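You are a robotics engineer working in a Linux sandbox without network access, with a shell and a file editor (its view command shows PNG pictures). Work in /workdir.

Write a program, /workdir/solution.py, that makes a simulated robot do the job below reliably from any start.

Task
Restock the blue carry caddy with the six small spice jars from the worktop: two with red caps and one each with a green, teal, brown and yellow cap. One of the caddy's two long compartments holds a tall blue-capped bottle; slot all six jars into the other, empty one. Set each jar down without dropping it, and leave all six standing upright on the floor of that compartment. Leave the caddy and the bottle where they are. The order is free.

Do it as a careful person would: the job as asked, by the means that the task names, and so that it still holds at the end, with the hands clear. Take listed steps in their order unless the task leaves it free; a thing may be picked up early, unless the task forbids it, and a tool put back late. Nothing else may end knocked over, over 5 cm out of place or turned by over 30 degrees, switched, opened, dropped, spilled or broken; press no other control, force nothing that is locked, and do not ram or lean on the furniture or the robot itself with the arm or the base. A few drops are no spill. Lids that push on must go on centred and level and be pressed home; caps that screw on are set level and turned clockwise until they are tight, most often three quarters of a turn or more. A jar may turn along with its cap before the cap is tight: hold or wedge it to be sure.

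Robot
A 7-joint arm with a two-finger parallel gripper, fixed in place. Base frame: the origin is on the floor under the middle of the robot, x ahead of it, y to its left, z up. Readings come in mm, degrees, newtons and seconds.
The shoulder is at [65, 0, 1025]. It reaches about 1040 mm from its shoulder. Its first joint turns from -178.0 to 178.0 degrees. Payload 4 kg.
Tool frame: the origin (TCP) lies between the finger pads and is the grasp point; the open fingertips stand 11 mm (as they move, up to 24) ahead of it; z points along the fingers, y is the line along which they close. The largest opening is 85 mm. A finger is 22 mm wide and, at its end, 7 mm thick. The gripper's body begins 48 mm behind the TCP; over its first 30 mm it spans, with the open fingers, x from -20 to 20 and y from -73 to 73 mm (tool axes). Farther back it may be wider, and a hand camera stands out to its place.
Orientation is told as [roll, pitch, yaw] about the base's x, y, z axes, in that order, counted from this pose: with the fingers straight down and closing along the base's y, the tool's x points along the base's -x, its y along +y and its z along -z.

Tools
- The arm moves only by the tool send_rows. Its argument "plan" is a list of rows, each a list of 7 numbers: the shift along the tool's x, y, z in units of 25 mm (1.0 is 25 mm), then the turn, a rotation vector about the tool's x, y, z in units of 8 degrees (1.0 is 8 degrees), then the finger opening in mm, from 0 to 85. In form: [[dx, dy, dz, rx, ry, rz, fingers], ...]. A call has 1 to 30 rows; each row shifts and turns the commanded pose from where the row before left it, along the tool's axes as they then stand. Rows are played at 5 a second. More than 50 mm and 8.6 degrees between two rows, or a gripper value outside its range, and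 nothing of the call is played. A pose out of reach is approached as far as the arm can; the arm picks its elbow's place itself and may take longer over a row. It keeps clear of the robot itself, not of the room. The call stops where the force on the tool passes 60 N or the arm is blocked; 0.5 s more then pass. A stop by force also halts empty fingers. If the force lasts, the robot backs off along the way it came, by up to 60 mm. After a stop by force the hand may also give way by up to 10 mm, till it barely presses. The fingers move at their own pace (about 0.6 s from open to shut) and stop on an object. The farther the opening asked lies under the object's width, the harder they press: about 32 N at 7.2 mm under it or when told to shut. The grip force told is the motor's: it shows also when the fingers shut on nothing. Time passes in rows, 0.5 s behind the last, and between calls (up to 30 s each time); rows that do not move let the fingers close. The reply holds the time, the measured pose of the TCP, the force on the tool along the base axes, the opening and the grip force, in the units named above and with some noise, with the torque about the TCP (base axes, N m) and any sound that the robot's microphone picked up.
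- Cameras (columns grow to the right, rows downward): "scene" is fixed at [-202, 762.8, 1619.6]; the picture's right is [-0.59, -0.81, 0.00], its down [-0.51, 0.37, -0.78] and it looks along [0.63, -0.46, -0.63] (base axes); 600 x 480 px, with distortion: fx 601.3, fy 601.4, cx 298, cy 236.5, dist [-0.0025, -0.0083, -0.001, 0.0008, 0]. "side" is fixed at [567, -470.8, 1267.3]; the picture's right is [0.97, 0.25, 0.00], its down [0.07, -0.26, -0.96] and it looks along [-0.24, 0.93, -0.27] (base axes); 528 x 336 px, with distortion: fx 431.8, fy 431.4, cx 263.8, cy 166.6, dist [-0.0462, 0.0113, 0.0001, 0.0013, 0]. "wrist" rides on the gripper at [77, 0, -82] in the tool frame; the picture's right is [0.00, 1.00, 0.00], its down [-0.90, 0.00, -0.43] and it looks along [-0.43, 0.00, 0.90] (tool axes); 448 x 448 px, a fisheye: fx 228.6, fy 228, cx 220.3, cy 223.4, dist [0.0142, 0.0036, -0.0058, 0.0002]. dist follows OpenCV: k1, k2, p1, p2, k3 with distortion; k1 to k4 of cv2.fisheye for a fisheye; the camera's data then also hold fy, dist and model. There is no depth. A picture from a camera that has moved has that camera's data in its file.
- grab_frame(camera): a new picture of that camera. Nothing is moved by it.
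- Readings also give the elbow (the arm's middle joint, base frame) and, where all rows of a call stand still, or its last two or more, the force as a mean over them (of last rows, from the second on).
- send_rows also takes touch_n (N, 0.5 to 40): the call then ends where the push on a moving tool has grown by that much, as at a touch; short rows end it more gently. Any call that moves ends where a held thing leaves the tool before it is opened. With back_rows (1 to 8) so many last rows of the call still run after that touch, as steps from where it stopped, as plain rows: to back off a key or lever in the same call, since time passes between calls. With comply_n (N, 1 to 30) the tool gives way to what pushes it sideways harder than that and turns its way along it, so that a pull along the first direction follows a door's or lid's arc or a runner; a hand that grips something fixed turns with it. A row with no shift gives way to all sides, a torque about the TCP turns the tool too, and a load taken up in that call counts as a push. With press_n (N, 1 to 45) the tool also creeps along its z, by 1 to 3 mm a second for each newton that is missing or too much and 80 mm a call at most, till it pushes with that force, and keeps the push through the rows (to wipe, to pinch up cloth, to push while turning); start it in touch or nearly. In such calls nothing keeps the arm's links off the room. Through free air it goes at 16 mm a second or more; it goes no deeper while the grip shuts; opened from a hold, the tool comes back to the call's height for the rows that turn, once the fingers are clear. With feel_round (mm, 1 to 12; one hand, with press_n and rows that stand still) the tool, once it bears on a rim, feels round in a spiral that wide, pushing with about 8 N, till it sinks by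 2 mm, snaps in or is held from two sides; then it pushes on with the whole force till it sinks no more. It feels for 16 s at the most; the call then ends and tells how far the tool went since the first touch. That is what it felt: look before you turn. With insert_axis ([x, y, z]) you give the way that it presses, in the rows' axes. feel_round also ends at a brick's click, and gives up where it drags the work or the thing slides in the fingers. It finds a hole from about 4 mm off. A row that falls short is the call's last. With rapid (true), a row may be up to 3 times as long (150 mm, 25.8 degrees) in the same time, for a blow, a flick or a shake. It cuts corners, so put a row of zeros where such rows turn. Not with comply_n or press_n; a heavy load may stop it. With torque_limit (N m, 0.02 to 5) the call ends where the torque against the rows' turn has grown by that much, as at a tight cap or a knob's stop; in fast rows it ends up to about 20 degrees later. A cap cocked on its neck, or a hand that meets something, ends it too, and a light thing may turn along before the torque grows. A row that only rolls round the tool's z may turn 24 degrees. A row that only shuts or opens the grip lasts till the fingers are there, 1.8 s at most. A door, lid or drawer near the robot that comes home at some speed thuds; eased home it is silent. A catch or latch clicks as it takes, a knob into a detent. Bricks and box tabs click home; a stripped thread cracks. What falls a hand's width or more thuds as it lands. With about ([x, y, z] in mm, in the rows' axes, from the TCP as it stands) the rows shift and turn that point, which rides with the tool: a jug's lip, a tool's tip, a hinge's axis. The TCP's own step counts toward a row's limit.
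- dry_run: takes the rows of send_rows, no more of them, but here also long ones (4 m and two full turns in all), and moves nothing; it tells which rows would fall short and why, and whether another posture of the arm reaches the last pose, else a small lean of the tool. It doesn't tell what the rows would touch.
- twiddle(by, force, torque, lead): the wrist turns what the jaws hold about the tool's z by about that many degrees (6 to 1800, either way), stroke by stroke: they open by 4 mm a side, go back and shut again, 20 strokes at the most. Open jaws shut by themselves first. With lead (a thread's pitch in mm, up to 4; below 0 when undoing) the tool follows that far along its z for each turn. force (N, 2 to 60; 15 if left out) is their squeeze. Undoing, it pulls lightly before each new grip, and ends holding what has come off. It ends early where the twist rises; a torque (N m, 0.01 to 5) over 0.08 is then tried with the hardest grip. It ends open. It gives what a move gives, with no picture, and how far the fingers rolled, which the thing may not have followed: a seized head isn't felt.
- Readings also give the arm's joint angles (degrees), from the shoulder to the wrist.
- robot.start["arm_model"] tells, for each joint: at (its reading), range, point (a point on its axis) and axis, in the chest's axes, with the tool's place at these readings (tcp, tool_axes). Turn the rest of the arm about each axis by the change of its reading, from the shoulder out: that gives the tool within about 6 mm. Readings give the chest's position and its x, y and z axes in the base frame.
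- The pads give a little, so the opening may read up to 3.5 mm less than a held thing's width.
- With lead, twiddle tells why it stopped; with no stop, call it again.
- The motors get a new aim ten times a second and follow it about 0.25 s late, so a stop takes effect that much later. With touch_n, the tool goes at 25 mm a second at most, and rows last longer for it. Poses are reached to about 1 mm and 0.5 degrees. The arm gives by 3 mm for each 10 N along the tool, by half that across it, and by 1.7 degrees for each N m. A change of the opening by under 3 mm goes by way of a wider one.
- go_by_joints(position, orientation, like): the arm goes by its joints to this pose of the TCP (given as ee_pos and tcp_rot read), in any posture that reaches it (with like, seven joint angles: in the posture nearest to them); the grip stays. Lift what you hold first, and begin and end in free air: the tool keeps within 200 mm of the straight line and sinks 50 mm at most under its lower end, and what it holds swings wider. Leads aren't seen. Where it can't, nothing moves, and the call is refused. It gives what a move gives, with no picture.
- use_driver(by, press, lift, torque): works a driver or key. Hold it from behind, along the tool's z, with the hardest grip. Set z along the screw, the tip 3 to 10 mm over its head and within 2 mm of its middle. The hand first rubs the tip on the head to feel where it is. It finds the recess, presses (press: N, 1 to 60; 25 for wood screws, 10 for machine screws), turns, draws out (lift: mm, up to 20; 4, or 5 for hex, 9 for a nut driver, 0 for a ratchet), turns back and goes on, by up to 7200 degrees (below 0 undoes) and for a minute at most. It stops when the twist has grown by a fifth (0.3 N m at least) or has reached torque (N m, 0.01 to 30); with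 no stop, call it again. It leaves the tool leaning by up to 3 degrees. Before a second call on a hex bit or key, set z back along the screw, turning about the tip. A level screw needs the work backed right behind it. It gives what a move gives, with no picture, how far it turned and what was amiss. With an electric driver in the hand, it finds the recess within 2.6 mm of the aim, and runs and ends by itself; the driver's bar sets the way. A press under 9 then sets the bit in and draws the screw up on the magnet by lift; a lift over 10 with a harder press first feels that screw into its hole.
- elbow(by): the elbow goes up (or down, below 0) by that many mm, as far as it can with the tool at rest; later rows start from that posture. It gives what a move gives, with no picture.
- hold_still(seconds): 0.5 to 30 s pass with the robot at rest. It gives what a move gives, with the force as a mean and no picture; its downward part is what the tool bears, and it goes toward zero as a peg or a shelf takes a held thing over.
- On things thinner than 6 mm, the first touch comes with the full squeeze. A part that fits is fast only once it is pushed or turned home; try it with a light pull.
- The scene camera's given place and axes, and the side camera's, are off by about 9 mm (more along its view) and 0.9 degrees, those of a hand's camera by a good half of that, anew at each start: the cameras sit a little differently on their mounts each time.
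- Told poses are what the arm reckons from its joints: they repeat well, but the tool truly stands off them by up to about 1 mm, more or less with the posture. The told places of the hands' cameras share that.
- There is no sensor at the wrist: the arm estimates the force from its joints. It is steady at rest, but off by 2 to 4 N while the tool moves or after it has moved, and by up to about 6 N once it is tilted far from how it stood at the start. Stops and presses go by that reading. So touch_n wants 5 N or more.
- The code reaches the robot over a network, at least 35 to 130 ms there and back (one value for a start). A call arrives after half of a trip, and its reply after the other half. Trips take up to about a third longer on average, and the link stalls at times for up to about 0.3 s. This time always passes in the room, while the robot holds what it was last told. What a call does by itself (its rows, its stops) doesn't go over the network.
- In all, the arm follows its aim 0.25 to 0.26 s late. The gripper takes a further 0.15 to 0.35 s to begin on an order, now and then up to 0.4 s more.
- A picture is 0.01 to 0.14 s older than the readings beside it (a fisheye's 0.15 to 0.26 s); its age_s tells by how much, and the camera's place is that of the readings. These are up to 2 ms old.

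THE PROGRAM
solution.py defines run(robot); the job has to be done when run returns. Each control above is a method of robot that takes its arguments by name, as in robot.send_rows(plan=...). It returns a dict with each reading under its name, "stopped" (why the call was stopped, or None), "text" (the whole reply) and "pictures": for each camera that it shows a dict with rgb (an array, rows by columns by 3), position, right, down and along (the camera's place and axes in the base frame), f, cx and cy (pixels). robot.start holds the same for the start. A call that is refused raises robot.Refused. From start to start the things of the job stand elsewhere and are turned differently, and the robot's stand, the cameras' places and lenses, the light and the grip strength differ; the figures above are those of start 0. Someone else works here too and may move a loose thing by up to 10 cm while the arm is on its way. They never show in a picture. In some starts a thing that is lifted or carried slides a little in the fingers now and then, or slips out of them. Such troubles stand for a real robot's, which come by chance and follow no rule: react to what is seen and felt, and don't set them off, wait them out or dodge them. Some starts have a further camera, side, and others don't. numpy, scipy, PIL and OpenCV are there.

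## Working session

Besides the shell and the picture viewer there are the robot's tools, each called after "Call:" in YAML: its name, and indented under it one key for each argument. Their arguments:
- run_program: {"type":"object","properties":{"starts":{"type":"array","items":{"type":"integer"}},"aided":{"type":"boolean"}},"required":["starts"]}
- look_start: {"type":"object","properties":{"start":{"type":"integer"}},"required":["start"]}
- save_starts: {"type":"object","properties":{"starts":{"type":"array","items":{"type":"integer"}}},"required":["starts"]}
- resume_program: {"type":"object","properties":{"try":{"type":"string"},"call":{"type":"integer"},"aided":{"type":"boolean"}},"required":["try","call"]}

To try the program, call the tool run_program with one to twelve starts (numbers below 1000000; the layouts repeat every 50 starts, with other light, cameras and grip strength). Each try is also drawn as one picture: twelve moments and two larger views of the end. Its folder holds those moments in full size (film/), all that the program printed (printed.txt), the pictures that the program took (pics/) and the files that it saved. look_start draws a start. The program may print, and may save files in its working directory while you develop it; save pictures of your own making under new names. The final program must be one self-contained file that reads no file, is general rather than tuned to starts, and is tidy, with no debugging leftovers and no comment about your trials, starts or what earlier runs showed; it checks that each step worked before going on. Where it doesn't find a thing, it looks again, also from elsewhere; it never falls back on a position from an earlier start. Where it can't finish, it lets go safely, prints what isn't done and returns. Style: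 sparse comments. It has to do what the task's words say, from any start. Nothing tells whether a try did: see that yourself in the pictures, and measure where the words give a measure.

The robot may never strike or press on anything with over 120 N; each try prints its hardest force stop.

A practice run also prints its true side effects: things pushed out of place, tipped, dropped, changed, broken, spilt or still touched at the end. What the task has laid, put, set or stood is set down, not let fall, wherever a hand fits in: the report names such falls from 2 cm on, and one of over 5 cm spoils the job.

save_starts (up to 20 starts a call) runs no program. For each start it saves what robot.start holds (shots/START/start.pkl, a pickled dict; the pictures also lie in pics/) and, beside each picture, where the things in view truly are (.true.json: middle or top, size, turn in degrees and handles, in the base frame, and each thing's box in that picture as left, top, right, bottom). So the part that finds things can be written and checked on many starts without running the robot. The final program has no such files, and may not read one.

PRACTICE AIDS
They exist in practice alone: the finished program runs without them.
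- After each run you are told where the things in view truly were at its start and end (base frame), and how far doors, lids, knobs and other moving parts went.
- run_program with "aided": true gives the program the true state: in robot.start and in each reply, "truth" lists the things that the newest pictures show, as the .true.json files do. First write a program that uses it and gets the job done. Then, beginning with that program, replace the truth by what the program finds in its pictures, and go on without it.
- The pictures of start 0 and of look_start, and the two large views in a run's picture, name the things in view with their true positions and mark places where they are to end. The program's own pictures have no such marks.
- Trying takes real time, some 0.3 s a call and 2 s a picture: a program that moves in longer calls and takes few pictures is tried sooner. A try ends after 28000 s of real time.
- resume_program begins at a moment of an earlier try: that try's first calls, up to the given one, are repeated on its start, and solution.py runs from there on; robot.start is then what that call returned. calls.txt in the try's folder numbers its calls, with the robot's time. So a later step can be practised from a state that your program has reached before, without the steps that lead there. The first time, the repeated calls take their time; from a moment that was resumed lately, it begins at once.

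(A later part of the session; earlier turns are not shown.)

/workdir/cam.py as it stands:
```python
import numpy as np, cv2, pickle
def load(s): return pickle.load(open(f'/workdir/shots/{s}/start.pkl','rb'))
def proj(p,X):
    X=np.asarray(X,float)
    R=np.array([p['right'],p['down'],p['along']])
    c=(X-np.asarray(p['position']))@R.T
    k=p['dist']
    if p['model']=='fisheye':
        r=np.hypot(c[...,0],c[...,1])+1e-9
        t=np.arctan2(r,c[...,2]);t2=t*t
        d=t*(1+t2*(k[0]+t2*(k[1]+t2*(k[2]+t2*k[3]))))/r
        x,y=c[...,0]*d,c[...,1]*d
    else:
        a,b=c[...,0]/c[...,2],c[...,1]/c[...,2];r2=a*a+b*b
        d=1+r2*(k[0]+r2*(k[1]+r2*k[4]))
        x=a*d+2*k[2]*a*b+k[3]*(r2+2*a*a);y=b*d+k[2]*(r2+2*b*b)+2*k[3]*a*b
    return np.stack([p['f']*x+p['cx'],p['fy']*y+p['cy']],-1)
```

View /workdir/v/a.png

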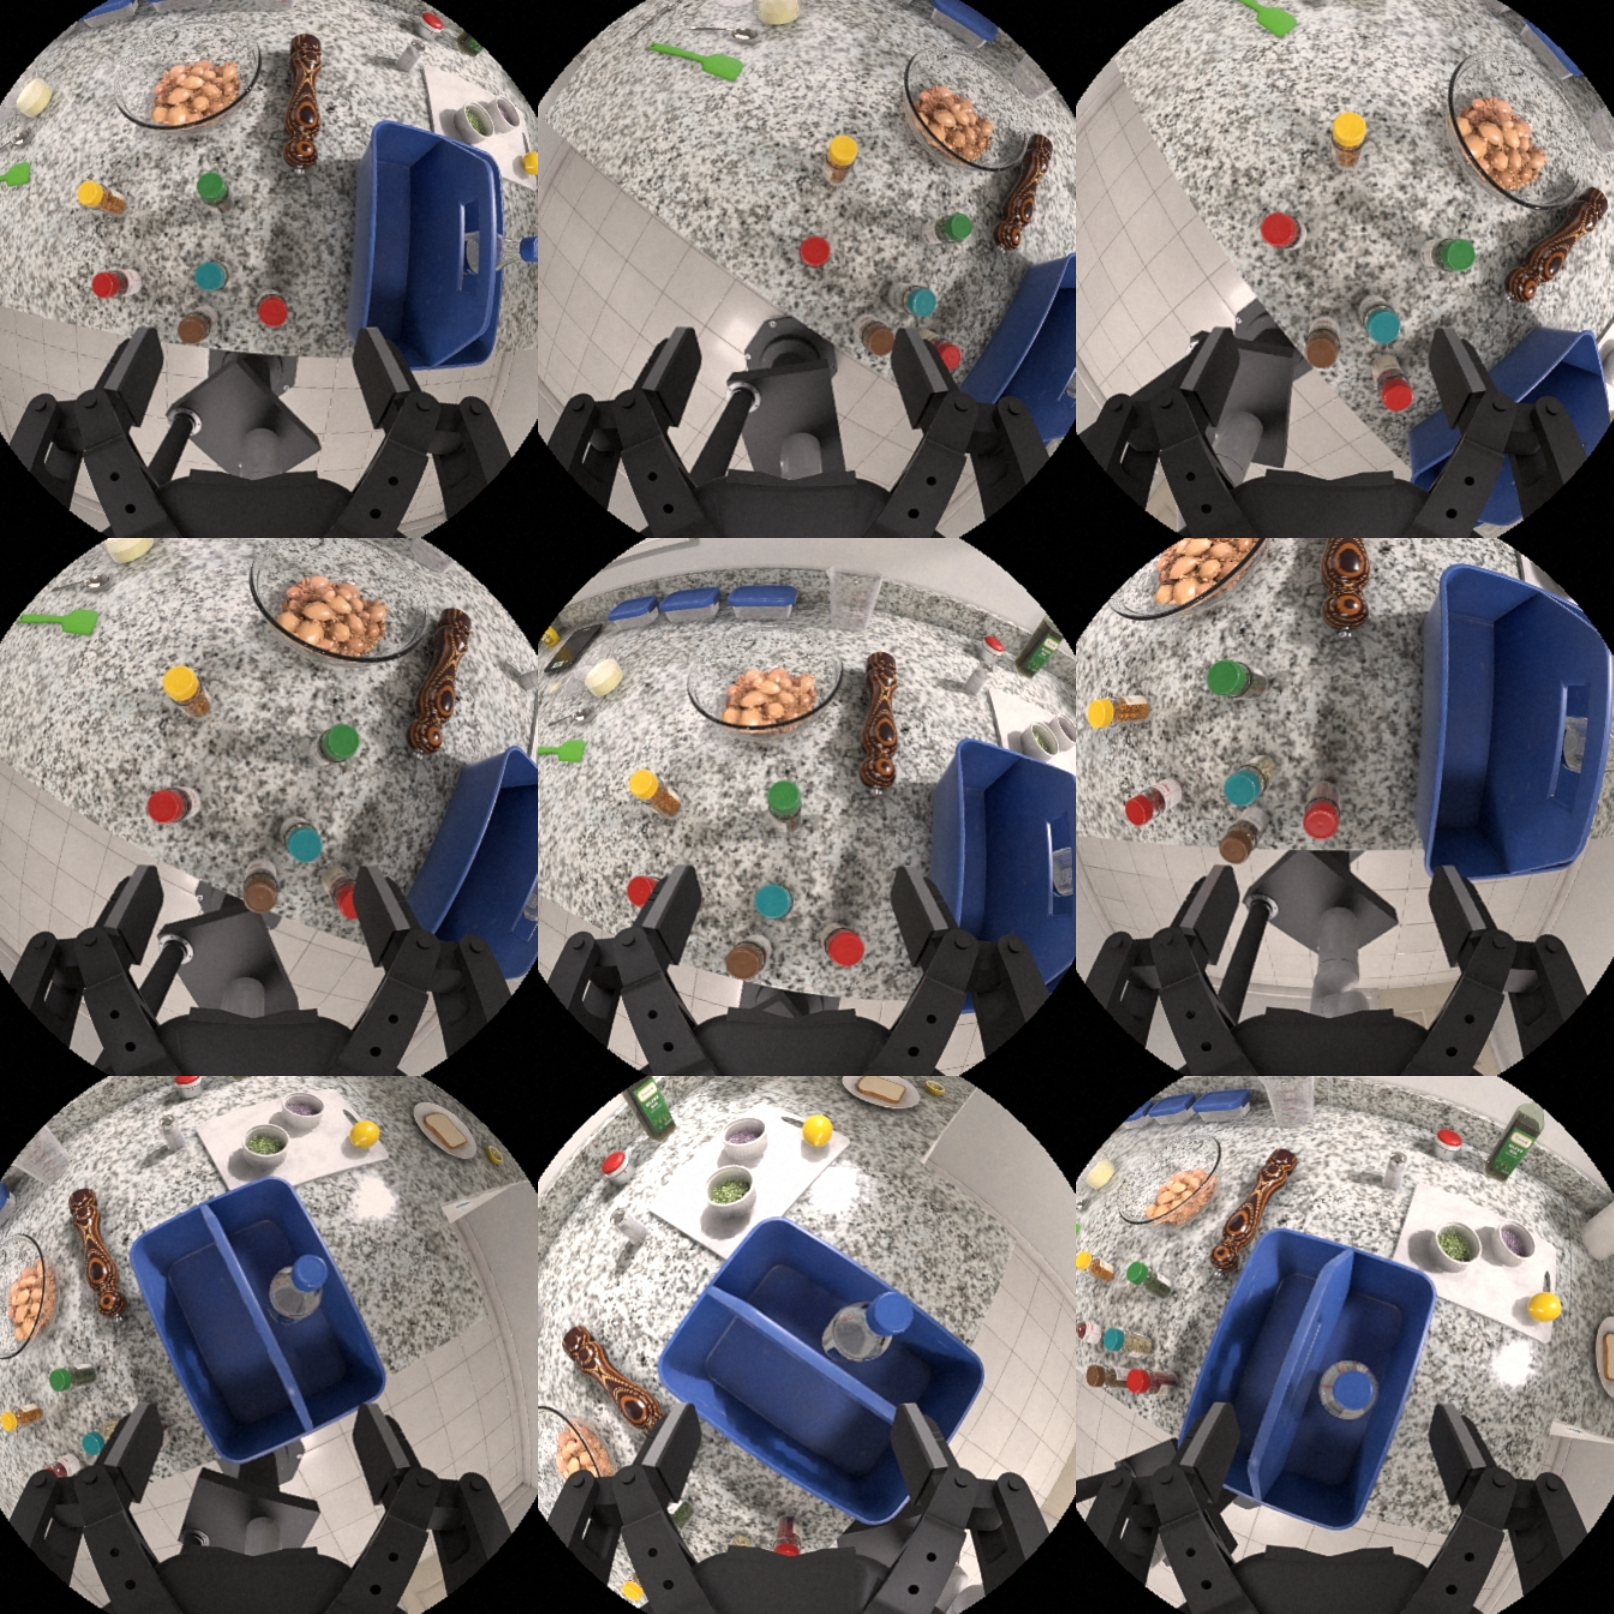

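```bash
cd /workdir; cat > per0.py <<'E'
import numpy as np, cv2, pickle
from scipy.spatial.transform import Rotation as Rot
from scipy.optimize import least_squares
from scipy.ndimage import map_coordinates
from cam import proj
def corr(p,m):
    q=dict(p); R=np.array([p['right'],p['down'],p['along']])
    q['position']=np.array(p['position'])+m[:3]@R
    q['right'],q['down'],q['along']=Rot.from_rotvec(np.radians(m[3:])).as_matrix().T@R
    return q
def chroma(rgb):
    f=rgb.astype(np.float32); s=f[::4,::4].reshape(-1,3)
    ok=(s.max(1)<245)&(s.min(1)>70)&(s.max(1)-s.min(1)<.3*s.max(1))
    w=np.median(s[ok]/s[ok].mean(1,keepdims=True),0)
    f=f/w
    return (f[...,0]-(f[...,1]+f[...,2])/2)+1j*(f[...,1]-f[...,2])*.866, f.mean(2), w
def sil(C,top,r=19.5,h=18,n=48):
    a=np.arange(n)*2*np.pi/n; N=np.stack([np.cos(a),np.sin(a),0*a],1)
    X=top+r*N
    vis=((C-X)*N).sum(1)>0
    X[vis,2]-=h
    return X,np.cross([0,0,1],N),N,vis
def samp(im,uv): return map_coordinates(im,[uv[...,1],uv[...,0]],order=1,mode='nearest')
def edges(p,ch,top,reach):
    X,T,N,vis=sil(p['position'],top)
    uv=proj(p,X);t=proj(p,X+T*.1)-uv;n=np.stack([t[:,1],-t[:,0]],1);n/=np.linalg.norm(n,axis=1)[:,None]
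    n*=np.sign(((proj(p,X+N*.1)-uv)*n).sum(1))[:,None]
    c=samp(ch,proj(p,top+N*10)); k=np.median(c.real)+1j*np.median(c.imag); 
    d=np.arange(-reach-1,reach+1.01,.25)
    c=samp(ch,uv[:,None]+n[:,None]*d[:,None])*np.conj(k)/abs(k)
    s=np.maximum(c.real-1.2*abs(c.imag),0)
    g=s[:,:-8]-s[:,8:]; dd=d[4:-4]
    i=g.argmax(1); gm=g.max(1)
    w=np.maximum(g-.5*gm[:,None],0)*(abs(dd-dd[i][:,None])<2)
    off=(w*dd).sum(1)/(w.sum(1)+1e-9)
    ok=gm>.15*abs(k)
    return (X-top)[ok],(uv+n*off[:,None])[ok],n[ok],vis[ok],k
def calib(L,tops):
    m=np.zeros(6);chs=[chroma(l['pic']['rgb'])[0] for l in L]
    for reach in (7,5,3,2):
        E=[]
        for l,ch in zip(L,chs):
            p=corr(l['pic'],m)
            for t in tops:
                u=proj(p,t)
                if np.hypot(*(u-224))<200 and u[1]<255:
                    e=edges(p,ch,t,reach)
                    if abs(e[4])>15:E.append((l['pic'],t,*e))
        def res(x):
            o=[]
            for p,t,D,uv,n,vis,k in E:
                D=D.copy();D[:,:2]*=1+(x[6]+x[7]*vis[:,None])/19.5
                o.append(((proj(corr(p,x[:6]),t+D)-uv)*n).sum(1))
            return np.concatenate(o)
        r=least_squares(res,np.r_[m,0,0],loss='cauchy',f_scale=reach/5);m=r.x[:6]
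    return m,r,E
def truth(L):
    T={}
    for l in L:
        for x in l['truth']: T[(x['name'],*x.get('centre',x.get('top')))]=x
    tops=[np.array([k[1],k[2],1013.]) for k in T if k[0]=='spice jar']
    cad=[np.array(k[1:]) for k in T if k[0]=='carry caddy'][0]
    return tops,cad
if __name__=='__main__':
  ims=[]
  for s in (0,6,11,13):
    L=pickle.load(open(f'runs/005_start{s}/log.pkl','rb'))
    tops,cad=truth(L)
    m,r,E=calib(L,tops)
    print(s,np.round(r.x,2),np.median(abs(r.fun)),len(E),chroma(L[0]['pic']['rgb'])[2])
    print([(round(np.degrees(np.angle(e[-1]))),round(abs(e[-1]))) for e in E[:12]])
    pickle.dump(m,open(f'm{s}.pkl','wb'))
  s=6;L=pickle.load(open(f'runs/005_start{s}/log.pkl','rb'));m=pickle.load(open(f'm{s}.pkl','rb'));tops,cad=truth(L)
  U=np.array([1,1,0])/2**.5;V=np.array([-1,1,0])/2**.5
  def rect(l,kind,z):
    if kind=='top':
        a,b=np.meshgrid(np.arange(-200,200,.5),np.arange(150,-150,-.5));X=cad*[1,1,0]+a[...,None]*U+b[...,None]*V+[0,0,z]
    else:
        a,b=np.meshgrid(np.arange(-200,200,.5),np.arange(250,-50,-.5));X=cad*[1,1,0]+a[...,None]*U+z*V+(b[...,None]+910)*[0,0,1]
    uv=proj(corr(l['pic'],m),X).astype(np.float32)
    im=cv2.remap(l['pic']['rgb'][:,:,::-1],uv[...,0],uv[...,1],cv2.INTER_CUBIC)
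    im=(255*(im/255.)**.6).astype(np.uint8).copy()
    for x in range(0,800,20):
        for y in range(0,600,20): cv2.circle(im,(x,y),2 if x%100==0 and y%100==0 else 0,(0,255,255),-1)
    return im
  cv2.imwrite('v/a.png',np.vstack([np.hstack([rect(L[6],'top',1030),rect(L[8],'top',1030)]),np.hstack([rect(L[7],'top',914),rect(L[0],'side',4)])]))
E
python3 per0.py
```

```text
0 [ 3.18 -0.2   3.19 -0.07 -0.24 -0.19 -1.25  0.47] 0.18728373942678495 41 [1.0168421 1.0177706 0.9631579]
[(1, 129), (126, 60), (-175, 87), (24, 50), (47, 162), (1, 133), (0, 117), (140, 36), (-174, 83), (23, 50), (46, 153), (0, 114)]
6 [ 2.57 -1.2   4.25  0.12  0.34  0.08 -1.21  0.33] 0.17774289927477813 24 [1.0434783  0.99731904 0.9581038 ]
[(126, 60), (-175, 81), (47, 162), (1, 128), (127, 55), (-175, 75), (47, 154), (1, 122), (127, 62), (47, 163), (1, 129), (126, 60)]
11 [ 0.94 -4.37 -0.03  0.91  0.04  0.19 -1.53  0.45] 0.24212770843057344 25 [0.98019797 1.         1.0186567 ]
[(128, 47), (-173, 86), (23, 43), (0, 122), (125, 41), (-174, 82), (21, 40), (-3, 109), (-174, 79), (19, 36), (1, 125), (125, 44)]
13 [-3.48 -3.95  1.9  -0.42  0.    0.07 -1.33  0.62] 0.22589945599969863 38 [0.94074076 1.0285715  1.0277325 ]
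[(-2, 90), (127, 48), (-172, 54), (23, 33), (46, 151), (1, 104), (138, 35), (-174, 61), (22, 31), (45, 118), (1, 103), (-173, 60)]
```

View /workdir/v/a.png

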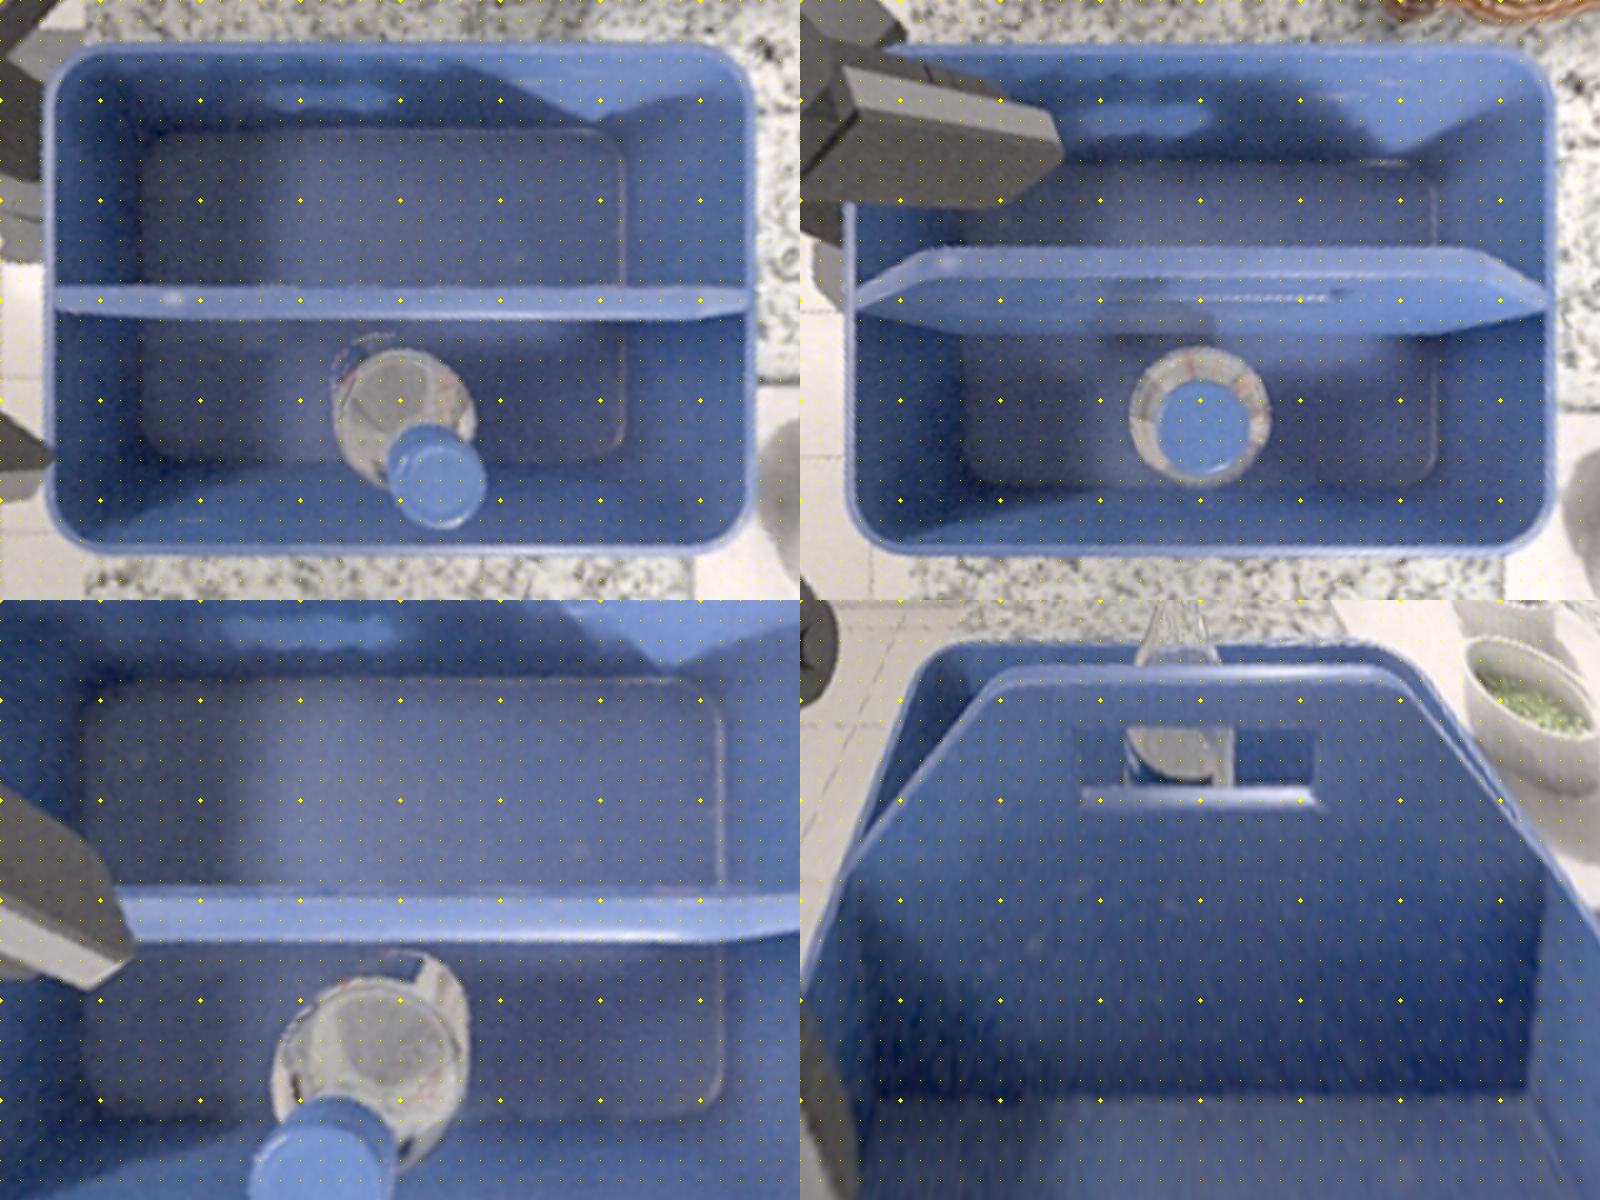

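```bash
cd /workdir; cat > plan0.py <<'E'
import numpy as np, itertools
from scipy.spatial.transform import Rotation as Rot
from scipy.optimize import differential_evolution
def hand(az,t):
    c,s=np.cos(np.radians(t)),np.sin(np.radians(t))
    return Rot.from_euler('z',az,degrees=True).as_matrix()@np.array([[c,0,s],[0,-1,0],[s,0,-c]])
def slab(outline,half,step=5):
    P=np.array(outline,float);pts=[]
    for a,b in zip(P,np.roll(P,-1,0)):
        n=max(1,int(np.ceil(np.linalg.norm(b-a)/step)))
        pts+=[a+(b-a)*i/n for i in range(n)]
    return np.array([[x,y,z] for y,z in pts for x in np.linspace(-half,half,3)])
def parts(op):
    y=op/2; a=y-5.6; z=np.sqrt(57.5**2-a*a)-44
    q=np.arctan2(37,44)-np.arcsin(a/57.5)-.13
    cy,cz=30.6+31.8*np.cos(q),-83.5+31.8*np.sin(q)
    side=[slab([(y,11+z),(y+7.5,11+z),(y+8,z-27),(y,z-27)],11,4),
      slab([(y+2,z-27),(y+10,z-25),(y+28,z-34),(y+32,z-40),(cy+6,cz),(cy,cz-6),(cy-6,cz),(y+18,z-42)],13.5,8),
      slab([(y+2,z-33),(y+8,z-27),(y+14,z-33),(20,-80),(7,-75)],19.5,8)]
    out=side+[p*[1,-1,1] for p in side]
    out.append(slab([(-20,-62),(20,-62),(40,-85),(38,-105),(-38,-105),(-40,-85)],16,10))
    out.append(slab([(-22,-83),(22,-83),(22,-124),(-22,-124)],13,12)+[-42,0,0])
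    out.append(slab([(-15,-82),(15,-82),(15,-115),(-15,-115)],16,12)+[81,0,0])
    out.append(slab([(-48,-135),(48,-135),(48,-162),(-48,-162)],23,16)+[57,0,0])
    t=np.arange(20)*np.pi/10
    out.append(np.array([[r*np.cos(k),r*np.sin(k),-d] for d,r in ((100,38),(125,38),(150,39),(190,40),(240,42),(290,48),(340,48)) for k in t]))
    return out
def caddy_gap(P):
    u,v,z=abs(P[:,0]),P[:,1],P[:,2]
    def rr(a,b,r):
        x,y=u-a+r,abs(v)-b+r
        return np.hypot(np.maximum(x,0),np.maximum(y,0))+np.minimum(np.maximum(x,y),0)-r
    k=np.clip(z/115,0,1)
    side=np.maximum(-rr(160+14*k,110+14*k,18+8*k),rr(180,130,30))
    def comb(a,b): return np.hypot(np.maximum(a,0),np.maximum(b,0))+np.minimum(np.maximum(a,b),0)
    wall=comb(side,z-116)
    div=comb(np.maximum(abs(v)-6,u-180),np.maximum(z-211,(z-211)*.63+(u-102)*.776))
    bot=comb(np.maximum(abs(v+60)-40,u-150),z-240)
    return np.minimum(np.minimum(wall,div),bot)
def jar_gap(P,c):
    d=np.hypot(P[:,0]-c[0],P[:,1]-c[1]);z=P[:,2]-4
    def comb(a,b): return np.hypot(np.maximum(a,0),np.maximum(b,0))+np.minimum(np.maximum(a,b),0)
    return np.minimum(comb(d-19.5,z-103),comb(d-21.5,z-80))
def joints(p,R):
    W=p-309.5*R[:,2]-[60,0,1025];rho=np.hypot(*W[:2]);D=np.linalg.norm(W)
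    Dc=np.clip(D,120,735)
    j2=np.pi/2-np.arctan2(W[2],rho)-np.arccos((420.8**2+Dc*Dc-314.4**2)/(2*420.8*Dc))
    j4=np.arccos((Dc*Dc-420.8**2-314.4**2)/(2*420.8*314.4))
    f=np.r_[W[:2]/rho*np.sin(j2+j4),np.cos(j2+j4)]
    return np.degrees(j2),np.degrees(j4),np.degrees(np.arccos(f@R[:,2])),D
if __name__=='__main__':
  H=np.vstack(parts(47));print(len(H))
  U=np.array([1,1,0])/2**.5;V=np.array([-1,1,0])/2**.5;B=np.array([U,V,[0,0,1]])
  AZ=np.arange(-75,75,7.5);TT=np.arange(0,51,5)
  for zg in (8,):
   for cad in ([721,198,910],[580,198,910]):
    cad=np.array(cad,float)
    for name,vs in dict(row=[78]*6,z1=[80,50]*3,z2=[50,80]*3,z3=[80,40]*3,z4=[40,80]*3,z5=[80,60]*3).items():
      S=list(zip(np.linspace(128,-128,6),vs));out=[]
      for i,s in enumerate(S):
        best=(-99,)
        for az in AZ:
          for t in TT:
            R=hand(az,t);c=np.array([*s,98.]);p=cad+c@B-zg*R[:,2]
            ok=True
            for dz in (0,140):
              j=joints(p+[0,0,dz],R)
              if j[3]>722 or j[2]>112 or j[0]<5: ok=False
            if not ok: continue
            P=(p+H@R.T-cad)@B.T
            g=min([caddy_gap(P).min()]+[jar_gap(P,q).min() for q in S[:i]])
            best=max(best,(round(g,1),az,t))
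        out.append(tuple(map(float,best)))
      print(zg,cad,name,out)
E
python3 plan0.py
```

```text
770
8 [721. 198. 910.] row [(-0.1, 45.0, 35.0), (0.5, 45.0, 30.0), (4.1, 45.0, 20.0), (5.2, 37.5, 15.0), (7.3, 15.0, 5.0), (8.9, 15.0, 0.0)]
8 [721. 198. 910.] z1 [(-1.0, 37.5, 45.0), (7.3, -7.5, 40.0), (4.0, 45.0, 20.0), (7.3, -7.5, 40.0), (7.6, -30.0, 20.0), (8.5, -75.0, 20.0)]
8 [721. 198. 910.] z2 [(9.4, 0.0, 40.0), (0.2, 52.5, 30.0), (7.3, -7.5, 40.0), (7.6, -30.0, 20.0), (7.3, -7.5, 40.0), (7.9, 15.0, 0.0)]
8 [721. 198. 910.] z3 [(-1.0, 37.5, 45.0), (4.2, -22.5, 40.0), (4.0, 45.0, 20.0), (7.0, -22.5, 30.0), (11.9, -45.0, 25.0), (7.6, -67.5, 25.0)]
8 [721. 198. 910.] z4 [(3.4, -15.0, 45.0), (0.2, 52.5, 30.0), (7.0, -22.5, 30.0), (11.9, -45.0, 25.0), (7.0, -22.5, 30.0), (9.5, -75.0, 5.0)]
8 [721. 198. 910.] z5 [(-1.0, 37.5, 45.0), (4.4, 22.5, 35.0), (4.0, 45.0, 20.0), (4.4, 22.5, 35.0), (6.8, 7.5, 5.0), (8.7, -75.0, 15.0)]
8 [580. 198. 910.] row [(5.2, 37.5, 15.0), (6.0, 7.5, 10.0), (7.3, 15.0, 5.0), (7.3, 15.0, 5.0), (7.3, 15.0, 5.0), (8.9, 15.0, 0.0)]
8 [580. 198. 910.] z1 [(5.4, 45.0, 15.0), (7.3, -7.5, 40.0), (7.9, 15.0, 0.0), (7.3, -7.5, 40.0), (7.9, 15.0, 0.0), (8.5, -75.0, 20.0)]
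8 [580. 198. 910.] z2 [(9.7, 0.0, 30.0), (7.6, -30.0, 20.0), (7.3, -7.5, 40.0), (7.9, 15.0, 0.0), (6.9, -15.0, 30.0), (7.9, 15.0, 0.0)]
8 [580. 198. 910.] z3 [(5.4, 45.0, 15.0), (7.0, -22.5, 30.0), (11.9, -45.0, 25.0), (7.0, -22.5, 30.0), (11.9, -45.0, 25.0), (7.6, -67.5, 25.0)]
8 [580. 198. 910.] z4 [(7.6, -22.5, 25.0), (11.9, -45.0, 25.0), (7.0, -22.5, 30.0), (11.9, -45.0, 25.0), (7.0, -22.5, 30.0), (9.5, -75.0, 5.0)]
8 [580. 198. 910.] z5 [(5.4, 45.0, 15.0), (4.4, 22.5, 35.0), (7.9, 15.0, 0.0), (4.8, -75.0, 25.0), (7.9, 15.0, 0.0), (8.7, -75.0, 15.0)]
```

```bash
cd /workdir; cat > plan1.py <<'E'
from plan0 import *
import sys
zg=float(sys.argv[1]); lift=float(sys.argv[2])
H=np.vstack(parts(46))
U=np.array([1,1,0])/2**.5;V=np.array([-1,1,0])/2**.5;B=np.array([U,V,[0,0,1]])
O=[(a,t) for a in np.arange(-67.5,70,7.5) for t in np.arange(0,51,5)]
us=np.arange(-132,133,4.);vs=np.arange(34,85,3.)
cad=np.array([721,198,910.])
C=np.full((len(us),len(vs),len(O)),-50.);J=np.full((81,len(vs)*2-1,len(O)),50.)
for k,(a,t) in enumerate(O):
    R=hand(a,t);Q=(H@R.T-zg*R[:,2])@B.T+[0,0,98]
    Q=Q[Q[:,2]<240];Ql=Q[Q[:,2]<130]
    for i,u in enumerate(us):
        for j,v in enumerate(vs):
            p=cad+np.array([u,v,98])@B-zg*R[:,2]
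            js=[joints(p+[0,0,dz],R) for dz in (0,lift)]
            if any(x[3]>724 or x[2]>112 for x in js): continue
            C[i,j,k]=caddy_gap(Q+[u,v,0]).min()
    for i in range(81):
        for j in range(len(vs)*2-1):
            J[i,j,k]=jar_gap(Ql,((i-40)*4,(j-len(vs)+1)*3)).min()
def score(S,full=False):
    gs=[];os=[]
    for n,(i,j) in enumerate(S):
        g=C[i,j].copy()
        b=min(160-abs(us[i])-21.5,110-vs[j]-21.5,vs[j]-6-21.5)
        for (a,c) in S[:n]:
            if abs(a-i)<=40: g=np.minimum(g,J[a-i+40,c-j+len(vs)-1])
            b=min(b,np.hypot(us[a]-us[i],vs[c]-vs[j])-43)
        gs+=[g.max(),b+1];os.append(O[g.argmax()])
    if full: return [(int(us[i]),int(vs[j]),float(o[0]),int(o[1]),round(float(g),1),round(float(b)-1,1)) for (i,j),o,g,b in zip(S,os,gs[::2],gs[1::2])]
    return -np.log(np.exp(-np.array(gs)/1.5).sum())*1.5
rng=np.random.default_rng(0);res=[]
for rep in range(24):
    S=[(int(x),int(rng.integers(len(vs)))) for x in np.linspace(len(us)-1,0,6)]
    if rep%2: S=[S[i] for i in rng.permutation(6)]
    s=score(S)
    for it in range(9000):
        T=1.5*(1-it/9000)**2+.01;N=list(S);n=rng.integers(6);r=rng.random()
        if r<.1: m=rng.integers(6);N[n],N[m]=N[m],N[n]
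        else: N[n]=(int(np.clip(N[n][0]+rng.integers(-2,3),0,len(us)-1)),int(np.clip(N[n][1]+rng.integers(-3,4)*(1 if r<.8 else 5),0,len(vs)-1)))
        q=score(N)
        if q>s or rng.random()<np.exp((q-s)/T): S,s=N,q
    res.append((s,S))
for s,S in sorted(res,reverse=True)[:4]: print(zg,lift,round(s,1),score(S,True))
E
python3 plan1.py 8 130 & python3 plan1.py 13 130; wait
```

```text
13.0 130.0 8.8 [(-92, 37, -45.0, 45, 17.0, 9.5), (124, 49, -7.5, 40, 13.1, 14.5), (-48, 76, -52.5, 20, 12.6, 12.5), (64, 55, 0.0, 30, 13.6, 17.3), (8, 64, 7.5, 20, 12.2, 13.7), (-128, 76, 15.0, 5, 12.5, 10.1)]
13.0 130.0 8.7 [(-84, 37, -45.0, 45, 17.0, 9.5), (124, 49, -7.5, 40, 13.1, 14.5), (68, 58, 7.5, 25, 11.8, 13.7), (-40, 76, -52.5, 25, 12.3, 12.5), (12, 61, 7.5, 20, 12.0, 11.1), (-124, 76, 15.0, 5, 12.5, 12.5)]
13.0 130.0 8.7 [(-80, 37, -45.0, 45, 17.0, 9.5), (-124, 73, 15.0, 10, 12.3, 13.9), (124, 49, -7.5, 40, 13.1, 14.5), (64, 55, 0.0, 30, 13.6, 17.3), (-48, 79, -52.5, 20, 12.8, 9.5), (8, 64, 7.5, 20, 12.2, 13.7)]
13.0 130.0 8.7 [(124, 49, -7.5, 40, 13.1, 14.5), (-92, 37, -45.0, 45, 17.0, 9.5), (60, 55, -7.5, 30, 14.6, 21.3), (-128, 76, 15.0, 5, 12.5, 10.1), (-48, 76, -52.5, 20, 12.6, 12.5), (4, 61, 7.5, 20, 12.0, 11.1)]
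8.0 130.0 7.7 [(-88, 37, -45.0, 35, 14.1, 9.5), (124, 52, 0.0, 35, 11.2, 14.5), (-4, 40, -45.0, 35, 17.1, 12.5), (-128, 73, 15.0, 5, 9.6, 10.5), (-56, 79, -52.5, 20, 10.4, 9.5), (60, 52, -37.5, 45, 12.1, 21.0)]
8.0 130.0 7.7 [(-88, 37, -45.0, 35, 14.1, 9.5), (124, 52, 0.0, 35, 11.2, 14.5), (-4, 40, -45.0, 35, 17.1, 12.5), (-56, 79, -52.5, 20, 10.4, 9.5), (-128, 73, 15.0, 5, 9.6, 10.5), (60, 55, -37.5, 45, 11.9, 21.1)]
8.0 130.0 7.6 [(-80, 37, -45.0, 35, 14.1, 9.5), (-48, 79, -52.5, 20, 10.4, 9.5), (124, 52, 0.0, 35, 11.2, 14.5), (-124, 73, 15.0, 5, 9.6, 13.9), (60, 46, -37.5, 50, 12.2, 18.5), (4, 58, 7.5, 25, 10.5, 13.1)]
8.0 130.0 7.5 [(120, 52, 0.0, 35, 11.2, 18.5), (-88, 37, -45.0, 35, 14.1, 9.5), (56, 52, -37.5, 45, 12.1, 21.0), (-128, 73, 15.0, 5, 9.6, 10.5), (-52, 79, -52.5, 20, 10.9, 9.5), (0, 58, 7.5, 25, 10.5, 13.1)]
```

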